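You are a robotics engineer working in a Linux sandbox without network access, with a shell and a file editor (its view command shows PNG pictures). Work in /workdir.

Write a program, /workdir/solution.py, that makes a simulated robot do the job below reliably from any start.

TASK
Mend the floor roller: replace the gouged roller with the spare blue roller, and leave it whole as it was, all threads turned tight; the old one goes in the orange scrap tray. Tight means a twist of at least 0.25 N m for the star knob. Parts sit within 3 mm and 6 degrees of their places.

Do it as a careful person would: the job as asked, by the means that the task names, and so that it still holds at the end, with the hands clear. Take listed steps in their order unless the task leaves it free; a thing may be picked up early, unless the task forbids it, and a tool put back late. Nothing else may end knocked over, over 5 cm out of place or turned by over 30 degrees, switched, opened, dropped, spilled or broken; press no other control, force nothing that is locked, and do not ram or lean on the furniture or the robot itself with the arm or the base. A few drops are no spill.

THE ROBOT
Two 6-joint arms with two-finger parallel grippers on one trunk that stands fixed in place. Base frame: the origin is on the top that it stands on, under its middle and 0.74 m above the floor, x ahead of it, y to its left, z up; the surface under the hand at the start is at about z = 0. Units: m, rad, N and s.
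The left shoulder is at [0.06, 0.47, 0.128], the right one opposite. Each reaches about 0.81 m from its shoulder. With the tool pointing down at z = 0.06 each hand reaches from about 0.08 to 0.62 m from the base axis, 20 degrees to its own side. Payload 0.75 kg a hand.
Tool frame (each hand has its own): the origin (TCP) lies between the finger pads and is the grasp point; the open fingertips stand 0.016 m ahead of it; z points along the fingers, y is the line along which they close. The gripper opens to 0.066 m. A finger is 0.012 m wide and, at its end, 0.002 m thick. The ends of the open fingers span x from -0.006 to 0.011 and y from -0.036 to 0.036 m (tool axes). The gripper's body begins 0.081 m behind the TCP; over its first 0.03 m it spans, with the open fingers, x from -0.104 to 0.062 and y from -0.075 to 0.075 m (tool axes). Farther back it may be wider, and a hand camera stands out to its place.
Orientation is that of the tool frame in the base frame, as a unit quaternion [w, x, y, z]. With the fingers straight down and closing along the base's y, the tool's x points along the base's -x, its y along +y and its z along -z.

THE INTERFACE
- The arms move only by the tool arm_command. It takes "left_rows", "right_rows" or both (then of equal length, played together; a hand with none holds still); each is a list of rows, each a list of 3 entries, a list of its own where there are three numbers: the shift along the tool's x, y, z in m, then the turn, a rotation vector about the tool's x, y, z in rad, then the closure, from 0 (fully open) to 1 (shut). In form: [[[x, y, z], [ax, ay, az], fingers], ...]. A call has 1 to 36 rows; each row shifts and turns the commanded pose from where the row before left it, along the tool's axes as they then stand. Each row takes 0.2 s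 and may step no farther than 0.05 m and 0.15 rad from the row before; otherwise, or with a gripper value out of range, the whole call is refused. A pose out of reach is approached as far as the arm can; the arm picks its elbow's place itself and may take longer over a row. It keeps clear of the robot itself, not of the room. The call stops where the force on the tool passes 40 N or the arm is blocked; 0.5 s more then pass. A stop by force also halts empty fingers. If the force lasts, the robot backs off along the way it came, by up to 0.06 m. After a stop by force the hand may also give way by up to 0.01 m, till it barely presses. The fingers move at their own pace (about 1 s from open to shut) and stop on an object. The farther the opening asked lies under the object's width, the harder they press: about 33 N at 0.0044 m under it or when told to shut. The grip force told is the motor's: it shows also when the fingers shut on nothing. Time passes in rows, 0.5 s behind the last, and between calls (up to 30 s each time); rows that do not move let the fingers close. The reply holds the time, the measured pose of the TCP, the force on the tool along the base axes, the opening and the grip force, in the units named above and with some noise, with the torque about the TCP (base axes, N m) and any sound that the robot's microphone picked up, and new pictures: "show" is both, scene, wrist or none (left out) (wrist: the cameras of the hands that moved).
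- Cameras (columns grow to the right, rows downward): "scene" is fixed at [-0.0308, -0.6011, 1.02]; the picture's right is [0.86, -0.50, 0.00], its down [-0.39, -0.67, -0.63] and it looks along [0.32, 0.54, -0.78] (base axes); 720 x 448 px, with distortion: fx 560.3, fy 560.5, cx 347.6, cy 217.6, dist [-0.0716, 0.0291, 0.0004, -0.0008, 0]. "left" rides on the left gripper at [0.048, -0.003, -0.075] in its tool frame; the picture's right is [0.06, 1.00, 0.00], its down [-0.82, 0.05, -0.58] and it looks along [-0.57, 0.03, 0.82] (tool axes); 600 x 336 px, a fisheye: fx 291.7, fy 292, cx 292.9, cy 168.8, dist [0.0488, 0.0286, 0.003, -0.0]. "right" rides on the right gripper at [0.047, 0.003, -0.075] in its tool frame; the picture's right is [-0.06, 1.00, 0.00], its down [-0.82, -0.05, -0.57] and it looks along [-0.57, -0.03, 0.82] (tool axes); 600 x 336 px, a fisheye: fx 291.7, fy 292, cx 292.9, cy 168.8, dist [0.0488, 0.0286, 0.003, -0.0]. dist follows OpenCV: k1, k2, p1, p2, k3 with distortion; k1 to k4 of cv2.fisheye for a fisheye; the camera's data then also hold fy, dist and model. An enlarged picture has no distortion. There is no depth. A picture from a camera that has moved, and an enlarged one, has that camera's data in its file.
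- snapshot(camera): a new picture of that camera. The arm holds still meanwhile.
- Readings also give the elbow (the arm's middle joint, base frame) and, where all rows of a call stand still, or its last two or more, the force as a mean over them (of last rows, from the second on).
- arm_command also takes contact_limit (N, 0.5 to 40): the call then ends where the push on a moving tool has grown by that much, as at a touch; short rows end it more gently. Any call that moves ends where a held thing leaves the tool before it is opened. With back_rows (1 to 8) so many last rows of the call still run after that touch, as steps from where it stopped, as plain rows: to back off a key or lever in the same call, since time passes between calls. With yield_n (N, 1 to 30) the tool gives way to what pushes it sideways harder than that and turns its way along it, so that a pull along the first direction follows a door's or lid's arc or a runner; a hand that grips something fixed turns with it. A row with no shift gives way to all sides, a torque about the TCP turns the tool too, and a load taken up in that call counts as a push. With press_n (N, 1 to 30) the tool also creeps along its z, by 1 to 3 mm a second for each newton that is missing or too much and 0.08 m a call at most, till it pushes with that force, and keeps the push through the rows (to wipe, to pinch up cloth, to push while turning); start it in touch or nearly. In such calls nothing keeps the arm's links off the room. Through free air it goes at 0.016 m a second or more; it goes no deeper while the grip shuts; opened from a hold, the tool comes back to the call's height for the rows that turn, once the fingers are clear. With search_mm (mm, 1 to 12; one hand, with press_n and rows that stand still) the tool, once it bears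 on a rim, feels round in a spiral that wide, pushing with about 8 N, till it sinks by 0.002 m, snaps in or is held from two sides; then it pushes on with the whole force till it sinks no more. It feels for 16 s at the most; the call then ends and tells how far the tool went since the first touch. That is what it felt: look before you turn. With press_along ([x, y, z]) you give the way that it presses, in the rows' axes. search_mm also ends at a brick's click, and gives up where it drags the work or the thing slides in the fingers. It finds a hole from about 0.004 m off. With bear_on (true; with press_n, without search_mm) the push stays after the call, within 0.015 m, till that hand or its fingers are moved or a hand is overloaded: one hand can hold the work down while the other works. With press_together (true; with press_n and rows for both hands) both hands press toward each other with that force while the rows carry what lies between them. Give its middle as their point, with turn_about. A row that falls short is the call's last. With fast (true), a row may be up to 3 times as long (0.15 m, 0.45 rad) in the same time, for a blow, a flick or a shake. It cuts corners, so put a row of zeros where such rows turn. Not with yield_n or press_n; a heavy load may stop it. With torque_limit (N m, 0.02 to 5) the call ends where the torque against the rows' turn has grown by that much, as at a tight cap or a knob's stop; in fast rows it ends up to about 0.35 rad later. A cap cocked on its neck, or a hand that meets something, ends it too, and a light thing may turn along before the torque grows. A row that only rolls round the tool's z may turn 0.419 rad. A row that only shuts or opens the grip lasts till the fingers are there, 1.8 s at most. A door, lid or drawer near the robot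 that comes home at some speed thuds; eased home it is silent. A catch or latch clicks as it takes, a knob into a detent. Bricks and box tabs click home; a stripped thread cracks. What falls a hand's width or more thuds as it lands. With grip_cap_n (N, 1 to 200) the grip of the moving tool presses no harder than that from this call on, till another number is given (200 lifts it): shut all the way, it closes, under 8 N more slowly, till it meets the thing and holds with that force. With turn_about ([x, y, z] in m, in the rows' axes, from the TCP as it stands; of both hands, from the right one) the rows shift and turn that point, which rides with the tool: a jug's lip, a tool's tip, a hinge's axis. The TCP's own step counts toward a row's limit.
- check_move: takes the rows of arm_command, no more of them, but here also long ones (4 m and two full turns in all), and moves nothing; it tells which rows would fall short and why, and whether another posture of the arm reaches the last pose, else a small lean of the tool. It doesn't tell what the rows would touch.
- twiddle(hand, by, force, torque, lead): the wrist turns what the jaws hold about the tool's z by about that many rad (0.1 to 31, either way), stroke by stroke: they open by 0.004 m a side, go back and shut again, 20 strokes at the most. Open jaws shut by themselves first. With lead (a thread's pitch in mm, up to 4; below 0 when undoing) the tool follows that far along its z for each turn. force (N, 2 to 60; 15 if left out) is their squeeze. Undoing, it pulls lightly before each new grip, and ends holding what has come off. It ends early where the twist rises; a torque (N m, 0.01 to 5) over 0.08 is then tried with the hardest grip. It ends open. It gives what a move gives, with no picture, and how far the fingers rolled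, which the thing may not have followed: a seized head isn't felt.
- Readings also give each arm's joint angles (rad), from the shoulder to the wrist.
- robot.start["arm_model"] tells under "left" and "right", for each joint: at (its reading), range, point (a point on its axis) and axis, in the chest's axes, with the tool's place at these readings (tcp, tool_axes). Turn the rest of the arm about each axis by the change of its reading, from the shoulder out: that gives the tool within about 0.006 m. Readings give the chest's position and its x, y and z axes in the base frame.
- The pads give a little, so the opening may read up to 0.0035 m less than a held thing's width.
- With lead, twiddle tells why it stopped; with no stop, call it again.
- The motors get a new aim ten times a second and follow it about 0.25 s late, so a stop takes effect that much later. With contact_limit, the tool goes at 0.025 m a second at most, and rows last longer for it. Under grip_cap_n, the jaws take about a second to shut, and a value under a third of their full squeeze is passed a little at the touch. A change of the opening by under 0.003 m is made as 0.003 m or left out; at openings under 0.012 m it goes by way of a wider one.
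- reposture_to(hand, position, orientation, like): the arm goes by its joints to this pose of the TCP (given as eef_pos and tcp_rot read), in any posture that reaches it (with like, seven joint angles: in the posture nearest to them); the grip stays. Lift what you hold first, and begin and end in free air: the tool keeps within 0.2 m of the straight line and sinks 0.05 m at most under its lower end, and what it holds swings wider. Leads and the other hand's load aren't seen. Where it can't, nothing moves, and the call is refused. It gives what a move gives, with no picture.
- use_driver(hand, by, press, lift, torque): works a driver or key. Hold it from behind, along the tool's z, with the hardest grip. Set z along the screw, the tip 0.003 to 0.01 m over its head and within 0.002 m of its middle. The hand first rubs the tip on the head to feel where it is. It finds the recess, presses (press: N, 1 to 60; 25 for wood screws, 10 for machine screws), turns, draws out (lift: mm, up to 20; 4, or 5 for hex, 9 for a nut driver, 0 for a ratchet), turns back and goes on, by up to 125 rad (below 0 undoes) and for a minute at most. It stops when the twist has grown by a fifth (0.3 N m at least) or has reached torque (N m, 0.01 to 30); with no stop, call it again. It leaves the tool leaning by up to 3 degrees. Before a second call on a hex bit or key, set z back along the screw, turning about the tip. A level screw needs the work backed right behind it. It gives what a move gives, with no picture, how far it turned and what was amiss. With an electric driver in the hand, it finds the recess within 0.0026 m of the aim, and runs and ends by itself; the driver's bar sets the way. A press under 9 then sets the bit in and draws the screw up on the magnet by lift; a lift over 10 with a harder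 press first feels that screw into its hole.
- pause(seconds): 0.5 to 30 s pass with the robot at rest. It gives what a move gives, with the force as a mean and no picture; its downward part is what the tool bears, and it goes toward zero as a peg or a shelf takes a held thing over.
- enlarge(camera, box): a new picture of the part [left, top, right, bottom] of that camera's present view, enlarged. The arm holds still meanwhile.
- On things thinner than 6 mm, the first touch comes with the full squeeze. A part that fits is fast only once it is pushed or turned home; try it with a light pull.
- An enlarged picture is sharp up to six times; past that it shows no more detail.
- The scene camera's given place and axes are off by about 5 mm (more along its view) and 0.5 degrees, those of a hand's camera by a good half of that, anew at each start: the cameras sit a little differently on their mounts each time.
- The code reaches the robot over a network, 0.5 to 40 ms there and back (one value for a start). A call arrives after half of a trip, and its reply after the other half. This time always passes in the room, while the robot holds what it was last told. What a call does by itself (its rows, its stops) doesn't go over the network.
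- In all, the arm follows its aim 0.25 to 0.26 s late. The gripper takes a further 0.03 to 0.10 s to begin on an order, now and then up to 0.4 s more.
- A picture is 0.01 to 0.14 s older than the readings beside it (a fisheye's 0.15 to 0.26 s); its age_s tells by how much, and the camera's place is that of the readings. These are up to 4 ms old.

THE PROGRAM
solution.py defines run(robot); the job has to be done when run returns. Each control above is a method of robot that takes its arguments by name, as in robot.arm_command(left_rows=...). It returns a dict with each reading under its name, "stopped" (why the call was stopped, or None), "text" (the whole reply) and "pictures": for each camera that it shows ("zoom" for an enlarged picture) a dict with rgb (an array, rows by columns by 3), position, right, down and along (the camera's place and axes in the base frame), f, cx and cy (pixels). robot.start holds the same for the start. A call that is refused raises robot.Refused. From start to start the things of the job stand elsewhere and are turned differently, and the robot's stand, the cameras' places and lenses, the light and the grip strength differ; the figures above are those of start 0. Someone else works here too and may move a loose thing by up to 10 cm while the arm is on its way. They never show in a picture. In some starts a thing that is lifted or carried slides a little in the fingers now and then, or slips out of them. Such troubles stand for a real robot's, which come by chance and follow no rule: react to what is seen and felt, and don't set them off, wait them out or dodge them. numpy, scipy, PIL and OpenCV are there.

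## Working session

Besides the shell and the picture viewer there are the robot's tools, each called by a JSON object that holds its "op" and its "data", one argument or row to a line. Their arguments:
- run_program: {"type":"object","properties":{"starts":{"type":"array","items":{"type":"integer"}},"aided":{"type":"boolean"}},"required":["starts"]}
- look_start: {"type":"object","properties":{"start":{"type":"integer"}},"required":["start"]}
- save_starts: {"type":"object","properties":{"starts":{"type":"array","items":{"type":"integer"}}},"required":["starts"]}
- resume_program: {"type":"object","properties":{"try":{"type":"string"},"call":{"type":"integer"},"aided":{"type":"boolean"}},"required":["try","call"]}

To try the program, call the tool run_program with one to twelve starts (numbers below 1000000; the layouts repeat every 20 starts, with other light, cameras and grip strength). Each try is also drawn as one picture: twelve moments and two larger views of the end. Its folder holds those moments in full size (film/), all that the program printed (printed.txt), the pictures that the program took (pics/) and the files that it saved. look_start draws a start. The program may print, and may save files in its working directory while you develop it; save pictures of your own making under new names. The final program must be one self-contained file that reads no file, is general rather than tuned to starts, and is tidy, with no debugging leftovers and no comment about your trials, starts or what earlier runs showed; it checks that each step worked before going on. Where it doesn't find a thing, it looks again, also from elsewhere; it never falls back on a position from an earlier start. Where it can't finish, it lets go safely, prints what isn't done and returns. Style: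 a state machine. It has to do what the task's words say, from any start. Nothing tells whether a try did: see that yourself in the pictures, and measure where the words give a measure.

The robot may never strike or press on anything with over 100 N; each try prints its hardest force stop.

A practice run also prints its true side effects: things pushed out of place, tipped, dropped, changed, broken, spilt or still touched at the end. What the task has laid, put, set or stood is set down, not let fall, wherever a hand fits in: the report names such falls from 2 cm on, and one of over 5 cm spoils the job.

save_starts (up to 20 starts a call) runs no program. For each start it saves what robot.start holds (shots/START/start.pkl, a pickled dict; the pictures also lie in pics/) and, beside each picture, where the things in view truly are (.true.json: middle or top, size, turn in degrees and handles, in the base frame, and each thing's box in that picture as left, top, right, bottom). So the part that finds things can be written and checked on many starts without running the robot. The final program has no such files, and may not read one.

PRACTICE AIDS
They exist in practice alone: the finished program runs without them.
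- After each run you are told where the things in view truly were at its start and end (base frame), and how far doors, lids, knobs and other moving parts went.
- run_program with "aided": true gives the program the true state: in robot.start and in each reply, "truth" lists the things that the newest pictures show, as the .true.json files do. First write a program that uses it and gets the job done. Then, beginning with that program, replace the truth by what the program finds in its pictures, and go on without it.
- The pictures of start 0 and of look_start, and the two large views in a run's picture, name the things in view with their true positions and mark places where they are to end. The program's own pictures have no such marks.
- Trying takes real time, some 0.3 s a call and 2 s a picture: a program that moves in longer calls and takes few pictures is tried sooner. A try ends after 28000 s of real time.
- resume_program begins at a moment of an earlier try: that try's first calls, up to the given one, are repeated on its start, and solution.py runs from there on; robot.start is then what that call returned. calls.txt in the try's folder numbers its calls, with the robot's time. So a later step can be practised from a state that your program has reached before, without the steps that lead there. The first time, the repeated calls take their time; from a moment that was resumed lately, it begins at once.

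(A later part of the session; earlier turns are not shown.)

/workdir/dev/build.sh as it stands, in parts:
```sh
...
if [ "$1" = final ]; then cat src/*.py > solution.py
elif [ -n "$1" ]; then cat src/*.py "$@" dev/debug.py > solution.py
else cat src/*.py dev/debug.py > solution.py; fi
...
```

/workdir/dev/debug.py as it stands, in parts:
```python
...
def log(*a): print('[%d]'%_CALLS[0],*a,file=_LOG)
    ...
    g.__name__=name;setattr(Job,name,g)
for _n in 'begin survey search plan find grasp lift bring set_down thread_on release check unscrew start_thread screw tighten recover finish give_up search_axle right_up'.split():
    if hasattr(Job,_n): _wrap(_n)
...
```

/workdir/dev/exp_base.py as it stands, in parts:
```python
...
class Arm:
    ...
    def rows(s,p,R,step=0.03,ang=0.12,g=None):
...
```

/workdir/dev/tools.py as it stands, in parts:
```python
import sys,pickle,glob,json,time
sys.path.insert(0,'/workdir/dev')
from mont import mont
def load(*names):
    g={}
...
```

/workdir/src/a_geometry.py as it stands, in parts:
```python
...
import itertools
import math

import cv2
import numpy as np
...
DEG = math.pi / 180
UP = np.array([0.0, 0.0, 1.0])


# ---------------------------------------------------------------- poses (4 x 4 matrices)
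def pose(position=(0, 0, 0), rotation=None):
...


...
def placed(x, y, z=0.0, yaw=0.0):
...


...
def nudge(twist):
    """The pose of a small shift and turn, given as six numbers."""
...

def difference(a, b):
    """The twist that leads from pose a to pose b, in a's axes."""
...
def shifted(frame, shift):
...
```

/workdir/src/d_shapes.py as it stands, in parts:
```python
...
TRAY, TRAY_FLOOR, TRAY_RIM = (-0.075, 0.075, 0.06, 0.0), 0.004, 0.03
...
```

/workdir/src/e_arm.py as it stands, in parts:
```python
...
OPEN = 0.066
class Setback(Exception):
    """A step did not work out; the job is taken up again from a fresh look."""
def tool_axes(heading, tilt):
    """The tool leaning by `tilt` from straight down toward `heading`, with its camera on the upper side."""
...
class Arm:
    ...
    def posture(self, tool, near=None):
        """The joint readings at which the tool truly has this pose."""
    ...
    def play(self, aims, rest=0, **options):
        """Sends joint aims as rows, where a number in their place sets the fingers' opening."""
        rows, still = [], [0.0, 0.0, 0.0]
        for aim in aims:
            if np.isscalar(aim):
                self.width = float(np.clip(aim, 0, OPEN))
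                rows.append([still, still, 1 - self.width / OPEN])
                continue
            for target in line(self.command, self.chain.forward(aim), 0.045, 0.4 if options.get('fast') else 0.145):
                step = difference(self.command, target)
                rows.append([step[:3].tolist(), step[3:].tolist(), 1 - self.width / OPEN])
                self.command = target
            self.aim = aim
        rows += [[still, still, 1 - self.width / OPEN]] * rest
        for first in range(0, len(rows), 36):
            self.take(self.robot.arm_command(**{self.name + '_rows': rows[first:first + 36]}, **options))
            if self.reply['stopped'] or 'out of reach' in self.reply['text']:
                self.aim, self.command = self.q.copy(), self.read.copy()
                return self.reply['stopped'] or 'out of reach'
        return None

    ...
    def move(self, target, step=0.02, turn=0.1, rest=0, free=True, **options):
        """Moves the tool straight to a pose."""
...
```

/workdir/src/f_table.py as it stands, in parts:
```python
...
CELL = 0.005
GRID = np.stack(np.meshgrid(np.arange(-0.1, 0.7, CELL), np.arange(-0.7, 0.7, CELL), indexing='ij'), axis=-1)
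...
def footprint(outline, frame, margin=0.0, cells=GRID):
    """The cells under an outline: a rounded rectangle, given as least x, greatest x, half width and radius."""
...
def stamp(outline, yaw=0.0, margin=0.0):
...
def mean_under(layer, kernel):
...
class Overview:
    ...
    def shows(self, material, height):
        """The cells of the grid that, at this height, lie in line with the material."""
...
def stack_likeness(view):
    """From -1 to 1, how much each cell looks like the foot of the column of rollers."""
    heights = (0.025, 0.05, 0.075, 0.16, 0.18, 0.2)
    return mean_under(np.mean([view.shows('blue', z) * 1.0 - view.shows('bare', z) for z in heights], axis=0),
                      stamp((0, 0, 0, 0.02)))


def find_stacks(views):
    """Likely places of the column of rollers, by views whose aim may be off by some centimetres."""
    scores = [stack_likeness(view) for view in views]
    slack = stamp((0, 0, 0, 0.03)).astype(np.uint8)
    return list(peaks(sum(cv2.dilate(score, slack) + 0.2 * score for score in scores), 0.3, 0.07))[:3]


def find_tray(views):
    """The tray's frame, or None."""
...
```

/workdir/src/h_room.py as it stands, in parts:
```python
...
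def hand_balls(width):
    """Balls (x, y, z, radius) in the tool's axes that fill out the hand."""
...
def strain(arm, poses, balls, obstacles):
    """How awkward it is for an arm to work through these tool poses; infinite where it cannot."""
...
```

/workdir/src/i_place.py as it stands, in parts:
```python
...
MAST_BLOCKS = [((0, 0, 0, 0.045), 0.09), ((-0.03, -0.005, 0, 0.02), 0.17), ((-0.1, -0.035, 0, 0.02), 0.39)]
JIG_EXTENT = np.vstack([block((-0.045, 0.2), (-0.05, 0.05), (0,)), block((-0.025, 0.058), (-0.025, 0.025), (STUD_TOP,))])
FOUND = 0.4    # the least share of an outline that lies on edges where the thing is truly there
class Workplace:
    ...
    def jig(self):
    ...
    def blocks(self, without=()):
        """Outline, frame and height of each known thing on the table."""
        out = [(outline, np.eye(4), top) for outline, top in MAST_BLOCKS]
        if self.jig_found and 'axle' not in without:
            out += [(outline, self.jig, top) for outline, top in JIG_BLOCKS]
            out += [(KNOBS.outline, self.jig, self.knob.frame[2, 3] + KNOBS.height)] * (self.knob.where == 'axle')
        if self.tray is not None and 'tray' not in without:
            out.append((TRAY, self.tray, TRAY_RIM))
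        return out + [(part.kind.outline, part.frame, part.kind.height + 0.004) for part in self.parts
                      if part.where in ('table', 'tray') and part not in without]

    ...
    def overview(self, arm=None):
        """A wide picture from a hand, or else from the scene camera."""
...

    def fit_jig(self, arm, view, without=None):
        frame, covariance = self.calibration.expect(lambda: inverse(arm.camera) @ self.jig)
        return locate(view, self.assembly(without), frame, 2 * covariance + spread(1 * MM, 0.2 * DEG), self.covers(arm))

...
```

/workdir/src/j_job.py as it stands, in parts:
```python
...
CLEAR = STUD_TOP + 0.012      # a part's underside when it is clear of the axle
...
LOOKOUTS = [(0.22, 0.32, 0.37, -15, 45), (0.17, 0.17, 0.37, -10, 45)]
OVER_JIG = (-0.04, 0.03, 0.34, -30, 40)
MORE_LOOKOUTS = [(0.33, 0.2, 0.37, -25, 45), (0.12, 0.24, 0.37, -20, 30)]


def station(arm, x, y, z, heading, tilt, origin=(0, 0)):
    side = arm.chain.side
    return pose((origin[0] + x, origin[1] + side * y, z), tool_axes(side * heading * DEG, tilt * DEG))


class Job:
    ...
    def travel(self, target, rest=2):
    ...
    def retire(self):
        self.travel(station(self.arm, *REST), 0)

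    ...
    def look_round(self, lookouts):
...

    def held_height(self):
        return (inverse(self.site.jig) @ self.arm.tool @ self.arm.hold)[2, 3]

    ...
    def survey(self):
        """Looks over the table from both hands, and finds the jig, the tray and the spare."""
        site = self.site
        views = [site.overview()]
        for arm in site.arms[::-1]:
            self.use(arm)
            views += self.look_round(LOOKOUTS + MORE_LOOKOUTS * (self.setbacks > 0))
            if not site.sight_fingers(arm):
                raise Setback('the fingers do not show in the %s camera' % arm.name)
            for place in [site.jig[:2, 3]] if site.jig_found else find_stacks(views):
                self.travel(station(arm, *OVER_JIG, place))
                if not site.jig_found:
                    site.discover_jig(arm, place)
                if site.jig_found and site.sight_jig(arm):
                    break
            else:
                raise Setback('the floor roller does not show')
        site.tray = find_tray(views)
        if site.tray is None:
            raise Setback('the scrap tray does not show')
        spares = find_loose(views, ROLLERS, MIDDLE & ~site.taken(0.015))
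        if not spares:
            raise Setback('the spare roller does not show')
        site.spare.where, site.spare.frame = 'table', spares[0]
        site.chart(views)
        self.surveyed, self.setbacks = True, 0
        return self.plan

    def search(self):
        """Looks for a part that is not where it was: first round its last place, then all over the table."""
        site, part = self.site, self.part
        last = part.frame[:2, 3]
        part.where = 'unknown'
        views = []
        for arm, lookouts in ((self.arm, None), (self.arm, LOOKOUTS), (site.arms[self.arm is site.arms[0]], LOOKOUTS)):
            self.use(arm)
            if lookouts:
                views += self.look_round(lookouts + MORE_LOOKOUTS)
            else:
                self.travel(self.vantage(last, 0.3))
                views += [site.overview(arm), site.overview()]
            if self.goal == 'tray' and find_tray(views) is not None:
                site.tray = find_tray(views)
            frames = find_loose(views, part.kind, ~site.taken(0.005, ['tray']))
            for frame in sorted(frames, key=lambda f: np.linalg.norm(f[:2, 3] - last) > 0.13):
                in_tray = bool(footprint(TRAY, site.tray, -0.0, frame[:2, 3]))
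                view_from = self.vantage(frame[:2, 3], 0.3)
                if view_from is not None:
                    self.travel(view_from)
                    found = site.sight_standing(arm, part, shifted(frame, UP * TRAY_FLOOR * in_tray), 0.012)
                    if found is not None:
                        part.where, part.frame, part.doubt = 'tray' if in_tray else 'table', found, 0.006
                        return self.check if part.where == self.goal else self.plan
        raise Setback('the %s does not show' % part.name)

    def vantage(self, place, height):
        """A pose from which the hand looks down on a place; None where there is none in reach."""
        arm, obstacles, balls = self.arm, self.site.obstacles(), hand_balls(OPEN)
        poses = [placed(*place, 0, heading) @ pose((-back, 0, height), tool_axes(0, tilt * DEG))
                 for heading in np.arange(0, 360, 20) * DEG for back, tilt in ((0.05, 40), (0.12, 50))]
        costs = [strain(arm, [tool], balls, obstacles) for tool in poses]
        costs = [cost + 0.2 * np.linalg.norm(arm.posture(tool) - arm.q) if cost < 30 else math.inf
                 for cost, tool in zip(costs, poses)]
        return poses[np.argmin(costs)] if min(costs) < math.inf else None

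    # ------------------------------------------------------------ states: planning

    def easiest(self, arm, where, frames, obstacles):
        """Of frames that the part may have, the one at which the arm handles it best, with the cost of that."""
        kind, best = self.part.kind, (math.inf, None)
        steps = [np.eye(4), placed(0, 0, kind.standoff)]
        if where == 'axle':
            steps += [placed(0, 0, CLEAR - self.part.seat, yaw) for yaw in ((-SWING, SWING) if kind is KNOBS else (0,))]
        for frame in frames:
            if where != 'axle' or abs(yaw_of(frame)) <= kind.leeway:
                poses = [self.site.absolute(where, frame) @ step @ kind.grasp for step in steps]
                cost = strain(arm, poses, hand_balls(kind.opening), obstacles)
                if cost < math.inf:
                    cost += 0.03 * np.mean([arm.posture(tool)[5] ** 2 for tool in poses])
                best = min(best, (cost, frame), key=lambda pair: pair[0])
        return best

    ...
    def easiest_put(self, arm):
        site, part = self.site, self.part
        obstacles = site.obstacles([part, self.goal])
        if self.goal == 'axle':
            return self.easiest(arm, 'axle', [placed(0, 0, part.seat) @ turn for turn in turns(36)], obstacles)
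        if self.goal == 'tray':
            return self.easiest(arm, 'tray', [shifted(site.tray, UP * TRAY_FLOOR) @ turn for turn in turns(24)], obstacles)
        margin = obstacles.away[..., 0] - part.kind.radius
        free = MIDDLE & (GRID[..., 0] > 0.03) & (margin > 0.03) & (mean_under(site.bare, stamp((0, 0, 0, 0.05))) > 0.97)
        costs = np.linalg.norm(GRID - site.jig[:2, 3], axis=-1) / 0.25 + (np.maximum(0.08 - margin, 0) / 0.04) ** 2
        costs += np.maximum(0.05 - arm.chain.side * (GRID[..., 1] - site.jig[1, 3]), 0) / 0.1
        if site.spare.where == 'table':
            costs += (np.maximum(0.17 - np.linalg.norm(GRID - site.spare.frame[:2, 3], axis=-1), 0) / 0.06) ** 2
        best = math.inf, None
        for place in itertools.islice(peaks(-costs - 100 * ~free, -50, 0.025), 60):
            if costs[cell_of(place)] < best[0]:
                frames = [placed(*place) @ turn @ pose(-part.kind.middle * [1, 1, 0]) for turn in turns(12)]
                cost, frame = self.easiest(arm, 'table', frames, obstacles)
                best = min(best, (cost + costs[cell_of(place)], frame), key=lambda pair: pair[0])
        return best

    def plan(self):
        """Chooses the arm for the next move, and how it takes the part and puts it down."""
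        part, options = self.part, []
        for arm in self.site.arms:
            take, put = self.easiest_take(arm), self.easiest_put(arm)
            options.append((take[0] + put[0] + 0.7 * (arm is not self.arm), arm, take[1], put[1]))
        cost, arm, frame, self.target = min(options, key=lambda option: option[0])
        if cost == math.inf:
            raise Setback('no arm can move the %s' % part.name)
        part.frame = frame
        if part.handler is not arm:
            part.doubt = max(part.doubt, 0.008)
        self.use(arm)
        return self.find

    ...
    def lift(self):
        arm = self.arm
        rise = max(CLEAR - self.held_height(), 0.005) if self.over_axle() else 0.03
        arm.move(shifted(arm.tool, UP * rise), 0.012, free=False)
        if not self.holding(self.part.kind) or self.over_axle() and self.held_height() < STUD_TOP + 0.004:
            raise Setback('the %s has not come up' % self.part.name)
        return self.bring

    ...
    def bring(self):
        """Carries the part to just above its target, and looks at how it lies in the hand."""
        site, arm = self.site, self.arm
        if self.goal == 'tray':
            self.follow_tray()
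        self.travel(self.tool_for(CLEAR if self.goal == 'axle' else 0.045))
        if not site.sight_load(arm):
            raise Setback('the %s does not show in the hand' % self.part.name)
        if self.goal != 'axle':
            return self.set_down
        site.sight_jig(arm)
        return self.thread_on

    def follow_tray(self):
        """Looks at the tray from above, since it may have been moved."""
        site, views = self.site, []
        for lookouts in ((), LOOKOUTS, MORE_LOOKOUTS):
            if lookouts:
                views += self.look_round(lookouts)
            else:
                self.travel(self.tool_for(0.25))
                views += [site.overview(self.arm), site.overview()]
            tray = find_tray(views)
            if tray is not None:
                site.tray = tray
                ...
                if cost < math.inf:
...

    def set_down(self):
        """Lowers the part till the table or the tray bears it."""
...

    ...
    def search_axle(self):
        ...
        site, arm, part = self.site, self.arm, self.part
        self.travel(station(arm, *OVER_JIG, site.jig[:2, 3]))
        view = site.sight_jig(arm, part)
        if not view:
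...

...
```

```bash
cd /workdir && wc -l src/*.py | tail -1; grep -v "unscrew l\|go_back" runs/012_start41/log.txt | cut -c1-190 | sed 's/\. / /g; s/  */ /g' | head -150
```

```text
 1736 total
[0] == begin star knob -> table right t 0 cpu 0
[2] == survey star knob -> table right t 2 cpu 0
[3] reply snapshot None None ['taken']
[5] travel r 20 t 11 [ 218 -323 373.] miss [-1.6 -2.6 2.6] [1 0.1 0.1] lead [ 1 -7 1 -6 -6 -4.] F [1 3 6.] Mz -0.12 w 66.0 g 0
[6] reply snapshot None None ['taken']
[7] travel r 8 t 14 [ 168 -168 368.] miss [-1.6 1.9 -2.2] [-0.6 0.4 0.4] lead [ 2 -4 -9 -13 -3 8.] F [ 3 -7 -8.] Mz 0.23 w 66.0 g 0
[8] reply snapshot None None ['taken']
[9] fit 1 fingers score 0.89 n 142 moved [ 5.3 -2 -3.5] [-0 0.3 -0.2]
[10] travel r 12 t 18 [197 61 336.] miss [ 1.7 0.7 -4.5] [-0.3 -0.3 -0.5] lead [ -4 -3 -23 5 -1 -10.] F [ -1 -18 -11.] Mz -0.26 w 66.0 g 0
[11] fit 2 jig score 0.75 n 436 moved [-0.1 14.2 -1.4] [0.9 2.1 0.5]
[12] fit 3 jig score 0.72 n 896 moved [ 0.1 -0.1 -0.7] [-0 0 -0.]
[14] travel r 22 t 28 [ 299 -470 361.] miss [-0.5 -0.1 1.5] [ 0 -0.6 0 ] lead [ -3 -11 -3 0 4 1.] F [7 0 6.] Mz 0.0 w 66.0 g 0
[16] travel l 20 t 38 [219 323 372.] miss [-1.2 3 2.2] [-0.9 -0.2 -0.4] lead [ 2 -3 -4 -4 -1 1.] F [ 2 -3 6.] Mz 0.05 w 66.0 g 0
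[17] reply snapshot None None ['taken']
[18] travel l 8 t 40 [169 168 367.] miss [-0.8 -1.6 -2.7] [ 0.3 0.4 -0.2] lead [ 5 1 -16 -12 4 4.] F [ 1 6 -6.] Mz -0.18 w 66.0 g 0
[19] reply snapshot None None ['taken']
[20] fit 4 fingers score 0.92 n 176 moved [-4.1 -1.3 5.2] [ 0.4 -0 0.2]
[21] travel l 4 t 42 [212 129 339.] miss [ 0.7 0.2 -1.5] [ 0.2 -0 0.4] lead [ -3 -15 -5 2 -4 -6.] F [ 1 -9 4.] Mz 0.22 w 66.0 g 0
[22] fit 5 jig score 0.74 n 877 moved [-12.3 -3.1 -3.1] [-1.1 1.8 1.6]
[22] jig [ 0.2502 0.1006 -0.0003 0.0158] tray [ 0.2417 -0.1617] spare [ 0.285 -0.01 ] err [array([ 0.5, 0.3, -0.3, -1.4, 0.2, -1.3]), array([ 0.3, 0.3, 0.1, -1.9, -0.3, -1 ])]
[22] == plan star knob -> table left t 42 cpu 4
[22] take [0 0 0.219] -60 put [0.25 0.245 0 ] -60 left
[22] == find star knob -> table left t 42 cpu 4
[23] travel l 22 t 49 [252 100 283.] miss [ 1.5 -0.3 -3.3] [0.4 0.2 0.1] lead [ -1 -21 -6 1 -2 2.] F [ 6 -11 7.] Mz 0.02 w 50.2 g 0
[24] fit 6 jig score 0.62 n 904 moved [-0.5 3 -1 ] [0.6 0.1 0.2]
[25] fit 7 KNOB score 0.70 n 217 moved [-0.3 0.2 0.2] [-0.1 0 0.1]
[25] seated star knob [ 0 0.3 219.2] tilt [0.1 0.1] yaw -60
[25] == grasp star knob -> table left t 49 cpu 5
[26] grasp l 3 t 51 [251 99 249.] miss [ 0.5 -0.6 -1 ] [ 0.5 -0.2 -0.3] lead [ 2 -24 1 -1 -9 6.] F [ 6 -11 5.] Mz -0.03 w 50.2 g 0
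[27] grasp l 1 t 52 [251 99 248.] miss [ 0.3 -0.7 -1.3] [ 0.1 0.3 -0.1] lead [ -1 -26 1 -2 -7 7.] F [ 5 -12 5.] Mz 0.03 w 50.2 g 0
[28] grasp l 1 t 53 [251 99 249.] miss [ 0.5 -0.2 -0.7] [-0 0.1 0.1] lead [ 1 -26 -0 -4 -6 6.] F [ 6 -11 4.] Mz 0.04 w 50.2 g 0
[29] grasp l 2 t 54 [250 100 241.] miss [-0.3 0.6 -0.2] [-0.2 0 -0 ] lead [ 5 -21 -6 -6 -1 7.] F [ 5 -11 5.] Mz -0.01 w 50.2 g 0
[30] grasp l 1 t 55 [250 100 241.] lead [ 6 -21 -7 -6 -2 6.] F [ 4 -6 -0.] Mz 0.01 w 38.3 g 33
[30] == unscrew star knob -> table left t 55 cpu 5
[69] == lift star knob -> table left t 163 cpu 5
[70] lift l 1 t 164 [249 102 267.] miss [-1.1 0.9 -3 ] [ 0.2 0.2 -0.1] held [ -1.1 2 244.9] lead [ 2 -1 -27 -9 6 7.] F [-5 6 -6.] Mz 0.05 w 38.3 g 33
[70] == bring star knob -> table left t 164 cpu 5
[71] travel l 20 t 169 [250 246 69.] miss [0.5 1.4 1.7] [-0.1 0.2 -0.2] held [ 1.2 146.8 46.9] lead [ 10 1 -0 -13 -16 21.] F [ 1 -0 5.] Mz -0.05 w 38.3 g 33
[72] fit 8 KNOB score 0.75 n 191 moved [-0.3 0.1 0 ] [0.2 0.3 2.1]
[72] hold [-0.3 0.1 0 ] [0.2 0.3 2.1]
[72] == set_down star knob -> table left t 169 cpu 6
[73] set_down l 3 t 170 [250 244 35.] miss [-0.2 -0.5 0.5] [0 0.2 0.2] held [ 0.6 145 12.6] lead [ 5 -1 2 -10 -15 9.] F [ 2 -0 4.] Mz -0.07 w 38.3 g 33
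[74] set_down l 4 t 172 [250 244 23.] miss [ 0.1 -1.1 2.7] [-0.3 -0.2 -0.2] held [ 1 144.2 0.8] lead [ 4 7 2 -13 -16 16.] F [-0 1 13.] Mz -0.09 w 38.3 g 32
[74] == release star knob -> table left t 172 cpu 6
[75] release l 2 t 173 [250 243 23.] miss [-0.1 -0.4 -0.5] [-0 -0.1 0 ] lead [ 3 -3 -0 -11 -9 11.] F [ 2 -2 4.] Mz 0.03 w 50.2 g 0
[76] release l 4 t 174 [248 243 69.] miss [-1.7 -0.4 1.5] [-0.5 -0.2 -0.5] lead [ 4 -11 -18 -20 -3 27.] F [ 1 -0 -8.] Mz 0.11 w 50.2 g 0
[76] == check star knob -> table left t 174 cpu 6
[77] fit 9 KNOB score 0.64 n 199 moved [ 0.1 -0.6 -0 ] [0.1 1.6 0.1]
[77] == plan side plate -> table left t 174 cpu 6
[77] take [0 0 0.211] 0 put [0.1005 0.1568 0 ] 120 left
[77] == find side plate -> table left t 174 cpu 6
[79] travel l 22 t 184 [262 98 281.] miss [-1 -1.5 -0.9] [-0.6 -0.1 0.1] lead [ 5 5 -23 -16 8 4.] F [-3 9 -4.] Mz 0.0 w 46.2 g 0
[80] fit 10 jig score 0.79 n 638 moved [ 0.9 -0.6 -0.7] [-0.3 -0.3 -0.1]
[80] == grasp side plate -> table left t 184 cpu 7
[81] grasp l 4 t 185 [261 100 233.] miss [-0.5 -0.7 -1.7] [-0.2 -0.1 -0 ] lead [ 1 -14 -11 -14 2 9.] F [ 2 -13 3.] Mz 0.13 w 46.2 g 0
[82] grasp l 1 t 186 [262 100 233.] miss [-0.4 -0.9 -1.6] [ 0.1 0 -0.1] lead [ 1 -18 -12 -14 4 9.] F [ 2 -6 -2.] Mz -0.05 w 46.2 g 0
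[83] grasp l 1 t 187 [261 100 233.] miss [-0.6 -0.3 -1.5] [ 0.3 0.1 -0.1] lead [ -0 -20 -12 -14 2 9.] F [ 1 -5 -3.] Mz -0.12 w 46.2 g 0
[84] grasp l 2 t 188 [262 100 228.] miss [ 0.2 -0.4 1.4] [-0.4 -0 0 ] lead [ 1 4 -7 -15 1 11.] F [ 0 -0 4.] Mz 0.03 w 46.2 g 0
[85] grasp l 1 t 189 [262 100 228.] lead [ 1 4 -7 -14 2 11.] F [-1 0 4.] Mz 0.02 w 30.7 g 33
[85] hold [-0.3 0 -1.3] [ 0.4 0.1 -0 ]
[85] == lift side plate -> table left t 189 cpu 7
[86] lift l 3 t 190 [262 100 259.] miss [-0.1 -0.5 0.1] [-0.2 0.1 -0 ] held [ -0.1 -1.1 242.1] lead [ 2 -18 -23 -13 7 8.] F [ 0 -2 -7.] Mz -0.1 w 30.7 g 33
[86] == bring side plate -> table left t 190 cpu 7
[87] travel l 34 t 198 [ 94 169 64.] miss [0.1 0.7 2.1] [-0 -0.4 -0.5] held [-147.9 58.1 47.5] lead [ 0 7 -8 -6 -6 7.] F [ 0 -1 4.] Mz 0.03 w 30.7 g 32
[88] fit 11 PLATE score 0.87 n 254 moved [ 0.5 -0.2 -0.1] [0.1 0.5 0.3]
[88] hold [ 0.1 -0.1 -1.4] [0.5 0.6 0.3]
[88] == set_down side plate -> table left t 198 cpu 7
[89] set_down l 3 t 199 [ 94 167 31.] miss [ 0.2 -0.5 1.4] [-0.3 -0.4 -0.5] held [-147.9 56.9 13.9] lead [-5 10 -7 -2 -4 7.] F [ 0 -1 4.] Mz -0.1 w 30.7 g 34
[90] set_down l 4 t 201 [ 94 167 17.] miss [-0.3 -0.4 1.4] [-0.3 -0.1 -0.1] held [-148.4 57 -0.2] lead [-5 13 -8 -3 -3 6.] F [ 1 -5 10.] Mz -0.2 w 30.7 g 33
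[91] set_down l 2 t 202 [ 94 167 16.] miss [-0.3 -0.3 5.1] [-0.3 -0.1 0.1] held [-148.3 57.1 -0.5] lead [ -4 21 -7 -5 -13 4.] F [ 1 1 19.] Mz -0.14 w 30.7 g 33
[91] == release side plate -> table left t 202 cpu 7
[92] release l 2 t 203 [ 93 168 15.] miss [-0.3 0.6 -1.6] [ 0.3 0.1 -0.1] lead [-4 2 -7 -5 -4 8.] F [-0 2 2.] Mz 0.07 w 45.9 g 0
[93] release l 5 t 205 [ 94 167 70.] miss [ 0.2 -1.2 -0.2] [ 0.1 -0 -0.1] lead [ -4 -19 -16 -6 -1 11.] F [ 0 -0 -7.] Mz 0.08 w 45.9 g 0
[93] == check side plate -> table left t 205 cpu 7
[94] fit 12 PLATE score 0.86 n 282 moved [-0 0.1 0.3] [-0.3 0 -0.2]
[94] == plan outer roller -> table left t 205 cpu 8
[94] take [0 0 0.152] 20 put [0.145 0.285 0 ] -150 left
[94] == find outer roller -> table left t 205 cpu 8
[95] travel l 28 t 212 [242 97 268.] miss [ 0.4 -0.6 -1.2] [-0.3 0.4 -0.1] lead [ 4 -16 -6 -11 1 11.] F [ 1 -14 3.] Mz 0.22 w 65.7 g 0
[96] fit 13 jig score 0.75 n 760 moved [ 1.5 -0.3 0.3] [-0.1 -0.3 -0.1]
[96] == grasp outer roller -> table left t 212 cpu 9
[97] grasp l 6 t 214 [240 97 207.] miss [-0.5 -0.9 -0.7] [-0.1 0.3 0 ] lead [ 3 4 -1 -13 -1 13.] F [ 1 -1 5.] Mz 0.15 w 65.7 g 0
[98] grasp l 2 t 215 [241 98 199.] miss [-0.3 0 -0.8] [-0 0.3 -0.1] lead [ 3 6 -5 -16 1 14.] F [-1 -1 4.] Mz 0.19 w 65.7 g 0
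[99] grasp l 1 t 217 [241 97 198.] lead [ 2 5 -7 -12 3 6.] F [-0 -3 6.] Mz 0.23 w 47.2 g 32
[99] hold [0.1 0.1 1 ] [ 0.2 -0 0 ]
[99] == lift outer roller -> table left t 217 cpu 9
[100] lift l 8 t 219 [240 95 283.] miss [-0.5 -1.8 -5.3] [ 0.1 0.4 -0.3] held [ -0.8 -2 236.6] lead [ 2 -0 -25 -20 13 3.] F [ 0 8 -6.] Mz -0.19 w 47.2 g 32
[100] == bring outer roller -> table left t 219 cpu 9
[102] travel l 41 t 228 [153 294 91.] miss [ 0.9 5 -0.8] [ 1 0.3 -0.5] held [-102.4 190.8 44.6] lead [ 7 -0 1 13 -13 4.] F [2 0 3.] Mz -0.15 w 47.2 g 33
[103] fit 14 ROLLER score 0.75 n 243 moved [ 1.1 0.3 -0.3] [ 0.3 0.2 -0 ]
[103] hold [1.2 0.4 0.7] [0.5 0.2 0 ]
[103] == set_down outer roller -> table left t 228 cpu 9
[104] set_down l 3 t 230 [153 291 59.] miss [-0.4 1.7 -0 ] [ 0.3 0.2 -0.5] held [-103.7 187 12.4] lead [ 7 0 1 12 -14 3.] F [3 0 3.] Mz -0.22 w 47.2 g 33
[105] set_down l 4 t 231 [152 289 48.] miss [-0.7 -0.3 3.1] [-0.4 0.5 -0.4] held [-104.3 184.3 1.6] lead [ 7 4 4 6 -27 7.] F [ 2 3 15.] Mz -0.13 w 47.2 g 33
[105] == release outer roller -> table left t 231 cpu 9
[106] release l 2 t 232 [152 289 48.] miss [ 0 -0.1 -0.4] [0 0 0.] lead [ 6 -0 0 6 -9 7.] F [1 1 4.] Mz -0.09 w 66.0 g 0
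[107] release l 6 t 234 [152 290 120.] miss [-0.4 0.9 1.8] [ 0 -0.2 -0.2] lead [ 6 -11 -14 5 -10 7.] F [ 0 -1 -6.] Mz 0.21 w 66.0 g 0
[107] == check outer roller -> table left t 234 cpu 9
[108] fit 15 ROLLER score 0.77 n 269 moved [-0.3 0.1 0.8] [0 0 0.]
[108] == plan spacer -> table left t 234 cpu 9
[108] take [0 0 0.144] -20 put [0.275 0.345 0 ] -60 left
[108] == find spacer -> table left t 234 cpu 10
[109] travel l 26 t 241 [245 98 205.] miss [-3.2 -2.2 -2.7] [-0.4 0.9 -0.4] lead [ 6 2 -3 -15 -4 15.] F [ 1 -1 5.] Mz 0.07 w 45.9 g 0
[110] fit 16 jig score 0.73 n 535 moved [ 0 0.1 -0.2] [-0.2 -0 0.1]
[110] == grasp spacer -> table left t 241 cpu 10
[111] grasp l 3 t 243 [245 99 170.] miss [-3.6 -0.7 -0.6] [-0.2 0.8 -0.5] lead [ 3 6 -4 -24 -6 24.] F [-0 -1 4.] Mz 0.05 w 45.9 g 0
[112] grasp l 1 t 243 [248 100 170.] miss [-0.2 -0.5 -1.4] [-0.2 0.4 0 ] lead [ 6 3 -18 -22 1 20.] F [-2 9 -2.] Mz -0.05 w 45.9 g 0
[113] grasp l 1 t 244 [248 100 170.] miss [ 0.1 -0 -1.1] [ 0.3 -0 -0 ] lead [ 3 -19 -2 -15 -3 18.] F [ 4 -12 2.] Mz 0.02 w 45.9 g 0
[114] grasp l 2 t 245 [247 100 163.] miss [-0.9 0 0.4] [-0.2 0 0.2] lead [ 5 5 -5 -18 -4 13.] F [-0 -0 3.] Mz 0.06 w 45.9 g 0
[115] grasp l 1 t 246 [247 100 163.] lead [ 6 4 -5 -18 -4 15.] F [-0 0 6.] Mz 0.1 w 35.3 g 34
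[115] hold [ 0.8 0 -0.1] [ 0.1 0 -0.1]
[115] == lift spacer -> table left t 246 cpu 10
[116] lift l 9 t 248 [246 100 261.] miss [-1.2 -0.6 -0.5] [-0.2 0.2 -0.2] held [ -1.4 -0.9 241.5] lead [ 4 4 -21 -16 5 14.] F [-4 8 -6.] Mz -0.09 w 35.3 g 34
[116] == bring spacer -> table left t 248 cpu 10
[117] travel l 27 t 255 [275 349 66.] miss [0.2 3 1.2] [ 0.5 0.5 -0.1] held [ 26.9 248.1 46.3] lead [ 14 2 5 -0 -26 14.] F [2 1 5.] Mz -0.15 w 35.3 g 33
[118] fit 17 SPACER score 0.77 n 187 moved [ 0 0.1 -0.2] [-0 -0.1 -0 ]
[118] hold [ 0.8 0.1 -0.3] [ 0.1 -0.1 -0.1]
[118] == set_down spacer -> table left t 255 cpu 10
[119] set_down l 3 t 256 [274 347 32.] miss [-0.5 0.8 0.8] [ 0.1 0.4 -0.4] held [ 26.2 245.7 12.9] lead [ 17 3 6 -1 -31 17.] F [2 1 5.] Mz -0.18 w 35.3 g 33
[120] set_down l 4 t 258 [276 344 20.] miss [ 1.7 -1.4 2.7] [-0.2 -0.5 -0 ] held [ 28.7 243.4 0.8] lead [ 11 10 8 -2 -23 10.] F [ 1 3 16.] Mz -0.22 w 35.3 g 33
[120] == release spacer -> table left t 258 cpu 11
[121] release l 2 t 259 [277 346 19.] miss [ 0.6 1.2 -0.8] [ 0.1 -0.1 0.3] lead [ 14 1 2 -3 -16 14.] F [2 3 7.] Mz -0.2 w 45.9 g 0
[122] release l 4 t 260 [277 345 66.] miss [ 0.6 -0.8 1.8] [-0.1 -0.5 -0.3] lead [ 11 -11 -11 -9 -15 21.] F [ 3 -1 -5.] Mz -0.01 w 46.2 g 0
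[122] == check spacer -> table left t 260 cpu 11
[123] fit 18 SPACER score 0.81 n 258 moved [ 0.1 -0.5 0.8] [-0.1 -0.2 -0 ]
[123] == plan gouged roller -> tray left t 260 cpu 11
[123] take [0 0 0.086] 20 put [ 0.2417 -0.1617 0.004 ] -38 left
[123] == find gouged roller -> tray left t 260 cpu 11
[124] travel l 31 t 268 [235 94 200.] miss [-5.8 -3.4 -4 ] [-0.9 0.4 -1.2] lead [ 1 10 -11 -9 2 7.] F [-1 -2 4.] Mz 0.14 w 66.0 g 0
[125] fit 19 jig score 0.71 n 665 moved [ 0.8 0.7 -0.3] [ 0.1 -0.1 0.1]
[125] == grasp gouged roller -> tray left t 268 cpu 11
[126] grasp l 5 t 270 [236 94 139.] miss [-4.8 -2.9 -2.2] [-0.6 0.3 -0.8] lead [ -7 9 -9 -16 4 6.] F [-1 -1 4.] Mz 0.24 w 66.0 g 0
[127] grasp l 1 t 271 [239 95 140.] miss [-1.8 -2.2 -2 ] [-0.3 0.2 -0.6] lead [ -6 7 -21 -15 10 6.] F [-0 12 -1.] Mz -0.14 w 66.0 g 0
[128] grasp l 1 t 271 [240 96 141.] miss [-1 -1 -0.8] [-0.1 0.1 -0.2] lead [ -7 -14 -20 -15 7 6.] F [ 0 0 -5.] Mz -0.18 w 66.0 g 0
[129] grasp l 2 t 272 [240 97 135.] miss [-0.4 -0.3 1.7] [-0.1 0 -0.3] lead [ -7 11 -7 -15 2 13.] F [-1 -1 4.] Mz 0.21 w 66.0 g 0
[130] grasp l 1 t 274 [240 97 134.] lead [ -7 8 -8 -13 3 13.] F [-1 2 5.] Mz -0.01 w 46.9 g 33
[130] hold [ 0.4 -0 -0.5] [-0.1 0.1 0.3]
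[130] == lift gouged roller -> tray left t 274 cpu 11
[131] lift l 14 t 277 [241 96 285.] miss [ 0.5 -0.9 -5 ] [0.2 0.3 0 ] held [ 0.3 -1 237 ] lead [ -3 1 -27 -21 12 1.] F [-0 8 -7.] Mz -0.17 w 46.9 g 33
[131] == bring gouged roller -> tray left t 277 cpu 11
[131] !! Setback("a pose is out of the left arm's reach")
[131] == recover gouged roller -> tray left t 277 cpu 11
[131] == lift gouged roller -> tray left t 277 cpu 11
[132] lift l 1 t 278 [241 96 290.] miss [-0.4 0.1 -0.5] [-0.1 0.1 0.3] held [ -0.2 -0.9 241.5] lead [ -3 5 -18 -18 3 2.] F [-0 12 -7.] Mz -0.19 w 46.9 g 32
[132] == bring gouged roller -> tray left t 278 cpu 11
[132] !! Setback("a pose is out of the left arm's reach")
[132] == recover gouged roller -> tray left t 278 cpu 11
```

View /workdir/runs/012_start41/film.png

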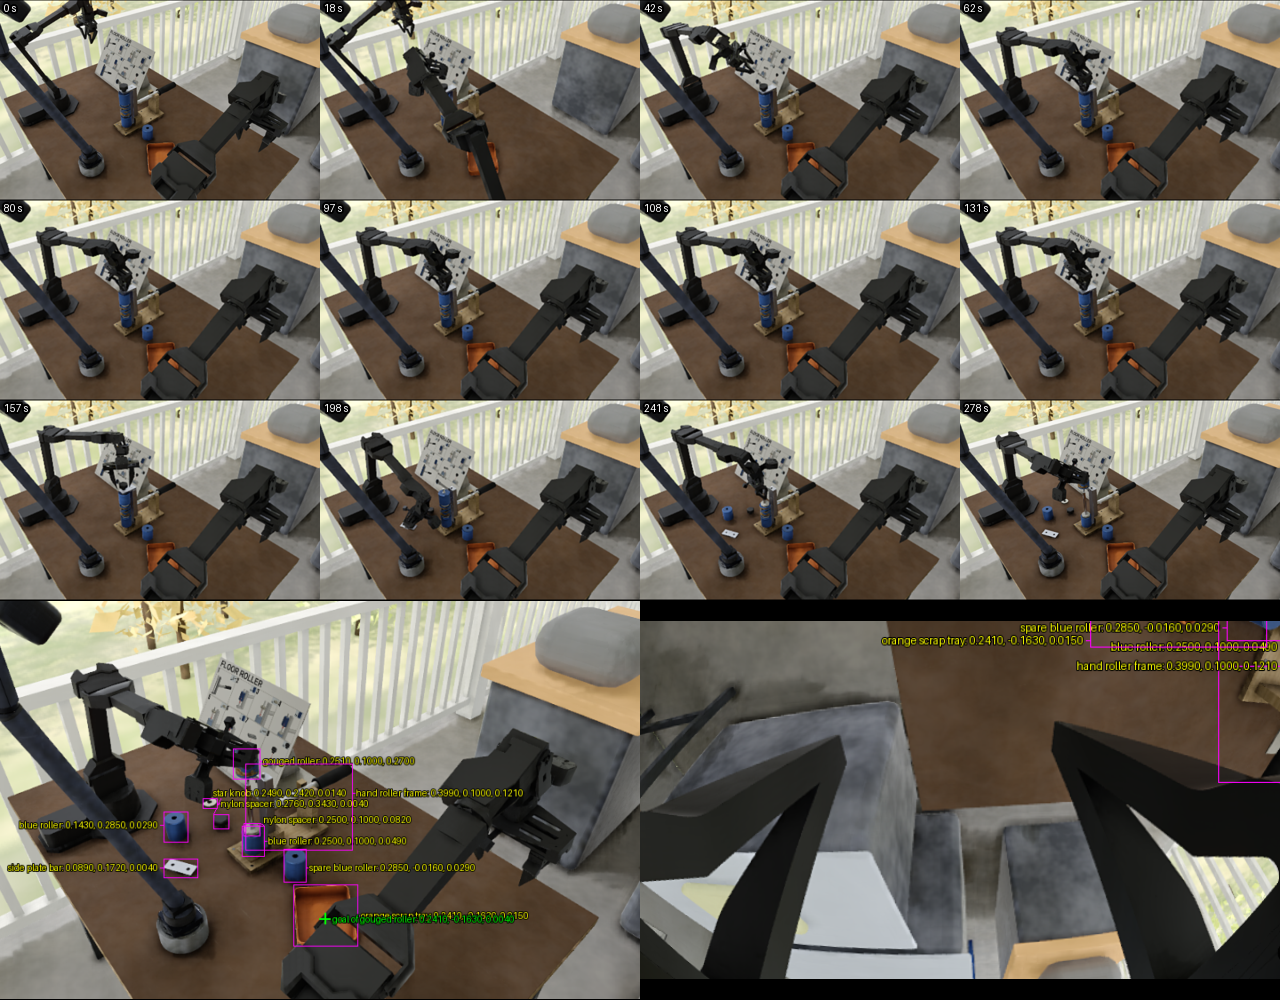

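```bash
cd /workdir && cat > dev/lg.sh <<'E'
#!/bin/bash
# lg.sh run from to [grep -v pattern]
awk -F'[][]' -v a=$2 -v b=$3 '$2>=a && $2<=b' /workdir/runs/$1/log.txt | grep -v "reply snapshot" | grep -Ev "${4:-@@@}" | sed 's/\. / /g; s/\.\]/]/g; s/  */ /g; s/\[ /[/g; s/ \]/]/g' | cut -c1-${W:-170}
E
chmod +x dev/lg.sh; dev/lg.sh 012_start41 31 69 | awk 'NR<7 || NR>32'; echo; dev/lg.sh 012_start50 0 200 | grep -B3 -A3 '!!' | head -24 | cut -c1-260; grep reply runs/012_start50/log.txt | grep -v snapshot | cut -c1-400
```

```text
[31] unscrew l 5 t 56 [250 99 241] miss [-0.5 -0.4 -6.6] [0 0.5 0.4] lead [6 -9 -30 -11 14 -5] F [-4 10 -8] Mz -0.15 w 38.3 g 33
[32] go_back l 11 t 59 [251 101 241] miss [0.4 1 -0.6] [-0.1 -0.2 0.3] lead [-1 -0 -22 3 8 -2] F [-6 8 -5] Mz 0.08 w 50.5 g 0
[33] unscrew l 9 t 62 [250 99 241] miss [-0.1 -0.3 -6.9] [0.1 0.7 0.3] lead [9 -10 -28 -15 12 -0] F [-3 11 -9] Mz -0.08 w 38.3 g 34
[34] go_back l 11 t 65 [251 101 241] miss [0.7 1.3 -0.8] [0.1 -0 0.3] lead [1 -3 -19 1 2 -3] F [-6 8 -6] Mz 0.09 w 50.5 g 0
[35] unscrew l 9 t 68 [250 100 242] miss [-0.8 0.3 -6.5] [-0.1 0.6 0.4] lead [7 -6 -33 -14 15 -4] F [-3 10 -10] Mz -0.15 w 38.3 g 33
[36] go_back l 11 t 71 [251 101 242] miss [1 1.6 -0.4] [-0.1 -0.2 0.5] lead [1 1 -23 3 8 -4] F [-5 8 -5] Mz 0.04 w 50.2 g 0
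[63] unscrew l 9 t 148 [250 99 247] miss [-0.8 -0.1 -6.9] [-0 1 0.2] lead [10 -8 -30 -22 13 3] F [-2 10 -12] Mz -0.12 w 38.3 g 33
[64] go_back l 11 t 151 [250 102 248] miss [-0.3 2.1 0.1] [-0.2 0.1 0.3] lead [2 4 -26 -3 6 -0] F [-6 9 -6] Mz 0.07 w 50.5 g 0
[65] unscrew l 9 t 154 [250 100 248] miss [-0.9 0.2 -6.6] [-0.1 1 0.1] lead [10 -5 -34 -21 16 4] F [-3 11 -13] Mz -0.12 w 38.3 g 33
[66] go_back l 11 t 157 [250 101 249] miss [0 1.8 -0.1] [-0.3 0.1 0.1] lead [3 2 -24 -4 6 4] F [-7 8 -6] Mz 0.06 w 50.5 g 0
[67] unscrew l 9 t 160 [248 101 256] miss [-2.3 1.2 0.6] [-0.6 0.5 -0.6] lead [6 8 -27 -18 10 14] F [-5 10 -6] Mz -0.12 w 38.3 g 33
[68] unscrew l 2 t 161 [248 100 262] miss [-2.4 0.9 -0.3] [-0.7 0.5 -0.3] lead [6 7 -29 -18 13 7] F [-3 10 -6] Mz -0.05 w 38.3 g 33
[69] unscrew l 8 t 163 [251 101 265] miss [0.1 1.1 0.9] [-0.3 0.2 -0.1] held [0.1 0.9 242.9] lead [3 -20 -4 -6 -4 5] F [6 -11 6] Mz 0.03 w 38.3 g 33
[69] == lift star knob -> table left t 163 cpu 5

[11] fit 14 jig score 0.18 n 214 moved [58.1 -68.2 25] [-6.9 -5.2 -20.5]
[11] fit 15 jig score 0.25 n 294 moved [11 -94.4 19.5] [-7.2 0.7 7.7]
[11] fit 16 jig score 0.22 n 349 moved [-18.6 -108.4 -8.5] [0.6 -1.1 11.2]
[11] !! Setback("a pose is out of the right arm's reach")
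[11] == recover star knob -> table right t 17 cpu 6
[11] == survey star knob -> table right t 17 cpu 6
[13] travel r 11 t 25 [220 -319 372] miss [0.1 0.7 2.1] [0.6 -0.1 0.1] lead [-2 -15 2 -8 6 -4] F [1 5 5] Mz 0.14 w 65.9 g 0
--
[132] set_down l 3 t 270 [205 343 32] miss [0.3 -1.3 0.6] [-0.1 -0.1 -0.2] held [2.3 244.4 13.4] lead [-0 -5 4 -3 -3 5] F [-0 -2 5] Mz 0.17 w 35.2 g 33
[133] reply arm_command 271.3 None ["left hand out of reach, approached as far as the arm can: row 4 (row 4: the arm would meet the robot's body; short by 0.003 m and 0.0
[133] set_down l 4 t 271 [204 344 21] miss [-0.1 -0.7 4.2] [-0.1 -0.1 -0.2] held [1.9 245 3] lead [0 0 0 0 0 0] F [-0 -1 6] Mz 0.17 w 35.2 g 33
[133] !! Setback('the left arm was stopped: out of reach')
[133] == recover spacer -> table left t 271 cpu 17
[133] == lift spacer -> table left t 271 cpu 17
[134] lift l 3 t 273 [205 344 52] miss [0.2 0.2 1.3] [-0.9 -0.4 0.4] held [2.2 244.8 34.3] lead [4 -10 -18 1 8 -5] F [2 0 -8] Mz -0.12 w 35.2 g 33
--
[148] == lift gouged roller -> tray left t 300 cpu 18
[149] lift l 13 t 303 [199 101 281] miss [1.3 1.6 -5.2] [0.2 0.2 0.4] held [1 2.7 236.7] lead [2 -23 -32 -13 10 -15] F [2 -3 -7] Mz -0.26 w 48.3 g 33
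[149] == bring gouged roller -> tray left t 303 cpu 18
[149] !! Setback("a pose is out of the left arm's reach")
[149] == recover gouged roller -> tray left t 303 cpu 18
[149] == lift gouged roller -> tray left t 303 cpu 18
[150] lift l 1 t 304 [200 101 283] miss [0.3 -0.2 -4.2] [0.1 0.1 -0.2] held [1.2 2.5 237.8] lead [2 -23 -31 -9 15 -9] F [-0 -2 -7] Mz -0.26 w 48.3 g 33
[150] == bring gouged roller -> tray left t 304 cpu 18
[133]    reply arm_command 271.3 None ["left hand out of reach, approached as far as the arm can: row 4 (row 4: the arm would meet the robot's body; short by 0.003 m and 0.0 rad)"]
```

```bash
cd /workdir && ls runs/012_start41 | grep -v "^fit\|^s[0-9]"; sed -n '33p' runs/012_start41/calls.txt | cut -c1-600; ls runs/012_start50/pics | head -20
```

```text
calls.txt
film
film.png
log.txt
pics
printed.txt
solution.py
33 62.0 s arm_command
000_left.json
000_left.png
000_right.json
000_right.png
000_scene.json
000_scene.png
003_scene.json
003_scene.png
007_right.json
007_right.png
009_right.json
009_right.png
010_zoom.json
010_zoom.png
013_zoom.json
013_zoom.png
014_scene.json
014_scene.png
016_right.json
016_right.png
```

```bash
cd /workdir && python3 - <<'E'
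def edit(path,*pairs):
    s=open(path).read()
    for a,b in pairs:
        assert s.count(a)>=1,(path,a)
        s=s.replace(a,b)
    open(path,'w').write(s)
open('dev/ed.py','w').write('''def edit(path,*pairs):
    path='/workdir/'+path;s=open(path).read()
    for a,b in pairs:
        assert s.count(a)>=1,(path,a)
        s=s.replace(a,b)
    open(path,'w').write(s)
def between(path,a,b,new):
    path='/workdir/'+path;s=open(path).read();i=s.index(a);j=s.index(b,i) if b else len(s)
    open(path,'w').write(s[:i]+new+s[j:])
''')
E
cat > /tmp/e.py <<'E'
import sys;sys.path.insert(0,'/workdir/dev')
from ed import *
edit('src/e_arm.py',("""                step = difference(self.command, target)
                rows.append([step[:3].tolist(), step[3:].tolist(), 1 - self.width / OPEN])
                self.command = target
""","""                step = difference(self.command, target).round(4)
                rows.append([step[:3].tolist(), step[3:].tolist(), 1 - self.width / OPEN])
                self.command = self.command @ nudge(step)
"""))
between('src/f_table.py',"    heights = (0.025, 0.05","def find_stacks",'''    return np.min([mean_under(sum(view.shows('blue', z) * 1.0 - view.shows('bare', z) for z in heights) / 3,
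                              stamp((0, 0, 0, 0.02))) for heights in ((0.025, 0.05, 0.075), (0.16, 0.185, 0.21))], axis=0)


''')
edit('src/i_place.py',("JIG_EXTENT =","ARM_BASE = (-0.1, 0.0, 0, 0.09), 0.15\nJIG_EXTENT ="),
("        if self.jig_found and 'axle' not in without:","        out += [(ARM_BASE[0], pose(arm.chain.shoulder), ARM_BASE[1]) for arm in self.arms]\n        if self.jig_found and 'axle' not in without:"),
("    def fit_jig(self",'''    def tray_in_place(self, arm):
        view = self.overview(arm)
        astray = view.shows('orange', 0.02) & ~footprint(TRAY, self.tray, 0.02)
        return np.sum(astray | view.shows('bare', 0.02) & footprint(TRAY, self.tray, -0.02)) * CELL ** 2 < 0.0008

    def fit_jig(self'''))
edit('src/j_job.py',
("OVER_JIG = (-0.04, 0.03, 0.34, -30, 40)\n",""),
("self.travel(station(arm, *OVER_JIG, place))","if not self.look_down_on(place, 0.34):\n                    continue"),
("        self.travel(station(arm, *OVER_JIG, site.jig[:2, 3]))\n","        self.look_down_on(site.jig[:2, 3], 0.33)\n"),
("tilt, origin=(0, 0)):","tilt):"),("pose((origin[0] + x, origin[1] + side * y, z)","pose((x, side * y, z)"),
("self.travel(self.vantage(last, 0.3))","self.look_down_on(last, 0.3)"),
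("""                view_from = self.vantage(frame[:2, 3], 0.3)
                if view_from is not None:
                    self.travel(view_from)
""","""                if self.look_down_on(frame[:2, 3], 0.2):
"""),("footprint(TRAY, site.tray, -0.0, frame","footprint(TRAY, site.tray, 0.0, frame"),
("        costs = np.linalg.norm(GRID - site.jig","        free &= np.linalg.norm(GRID - arm.chain.shoulder[:2], axis=-1) > 0.25\n        costs = np.linalg.norm(GRID - site.jig"),
("""        if self.goal == 'tray':
            self.follow_tray()
        self.travel(""","        self.travel("),
("""        if self.goal != 'axle':
            return self.set_down
""","""        if self.goal != 'axle':
            return self.search_tray if self.goal == 'tray' and not site.tray_in_place(arm) else self.set_down
"""),
("        rise = max(CLEAR - self.held_height(), 0.005) if","        rise = max(CLEAR + 0.003 - self.held_height(), 0.005) if"),
("        arm.move(shifted(arm.tool, UP * rise), 0.012, free=False)\n","        arm.move(shifted(arm.tool, UP * rise), 0.012)\n"),
)
between('src/j_job.py',"    def vantage(self","    # ------------------------------------------------------------ states: planning","")
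edit('src/j_job.py',("    def held_height(self)",'''    def look_down_on(self, place, height):
        """Brings the hand's camera over a place, and tells whether that is in reach."""
        arm, obstacles, best = self.arm, self.site.obstacles(), (30.0, None)
        for heading, (back, tilt) in itertools.product(np.arange(0, 360, 20) * DEG, ((0.05, 40), (0.11, 50))):
            tool = placed(*place, 0, heading) @ pose((-back, 0, height), tool_axes(0, tilt * DEG))
            cost = strain(arm, [tool], hand_balls(OPEN), obstacles)
            if cost < best[0]:
                best = min(best, (cost + 5 * back + 0.3 * np.linalg.norm(arm.posture(tool) - arm.q), tool), key=FIRST)
        if best[1] is not None:
            self.travel(best[1])
        return best[1] is not None

    def held_height(self)'''),("key=lambda pair: pair[0])","key=FIRST)"),("key=lambda option: option[0])","key=FIRST)"))
between('src/j_job.py',"    def follow_tray(self)","    def set_down",'''    def search_tray(self):
        """Finds the tray where it has been moved to; if this arm cannot reach it, the roller is set aside first."""
        site = self.site
        views = self.look_round(LOOKOUTS + MORE_LOOKOUTS) + [site.overview()]
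        tray = find_tray(views)
        if tray is None:
            raise Setback('the scrap tray does not show')
        site.tray = tray
        cost, self.target = self.easiest_put(self.arm)
        if cost > 20:
            self.moves.insert(0, (self.part, 'table'))
        raise Setback('the scrap tray has been moved')

''')
edit('src/a_geometry.py',("import math\n","import math\nimport operator\n"),("UP = np.array([0.0, 0.0, 1.0])\n","UP = np.array([0.0, 0.0, 1.0])\nFIRST = operator.itemgetter(0)\n"))
edit('dev/debug.py',("search_axle right_up","search_axle search_tray right_up"))
E
python3 /tmp/e.py
cat >> dev/tools.py <<'E'
def pic(path):
    import cv2
    d=json.load(open(path[:-4]+'.json'));d['rgb']=cv2.imread(path)[:,:,::-1];return d
E
cat > /tmp/a.py <<'E'
import sys;sys.path.insert(0,'/workdir/dev')
from t7 import *
print(json.load(open('runs/012_start50/pics/007_right.json')))
for s in (24,28,30,31,32,35):
    V=views(s);print(s,np.array(find_stacks([V[4],V[2],V[3]])).round(3).tolist(),np.array(find_stacks([V[4]])).round(3).tolist())
E
python3 /tmp/a.py
```

```text
{'position': [0.2016, -0.3314, 0.4583], 'right': [0.2258, -0.9726, -0.0561], 'down': [-0.961, -0.2129, -0.1761], 'along': [0.1593, 0.0937, -0.9828], 'f': 291.7, 'cx': 292.9, 'cy': 168.8, 'fy': 292.0, 'dist': [0.0488, 0.0286, 0.003, -0.0], 'model': 'fisheye', 'age_s': 0.158}
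24 [[0.295, -0.005], [0.185, -0.075], [0.365, 0.005]] [[0.28, 0.0], [0.145, -0.075], [0.345, 0.03]]
28 [[0.15, 0.01], [0.145, -0.115]] [[0.15, 0.01], [0.195, -0.045]]
30 [[0.195, 0.09], [0.255, 0.13], [0.135, 0.05]] [[0.195, 0.09], [0.255, 0.13], [0.135, 0.05]]
31 [[0.245, 0.02], [0.31, -0.01], [0.18, 0.05]] [[0.215, 0.035], [0.285, -0.015], [0.155, 0.075]]
32 [[0.265, 0.11], [0.21, 0.065], [0.145, -0.135]] [[0.235, 0.095], [0.295, 0.135], [0.35, 0.18]]
35 [[0.3, 0.04], [0.355, 0.085], [0.245, -0.005]] [[0.285, 0.035], [0.325, 0.095], [0.235, -0.015]]
```

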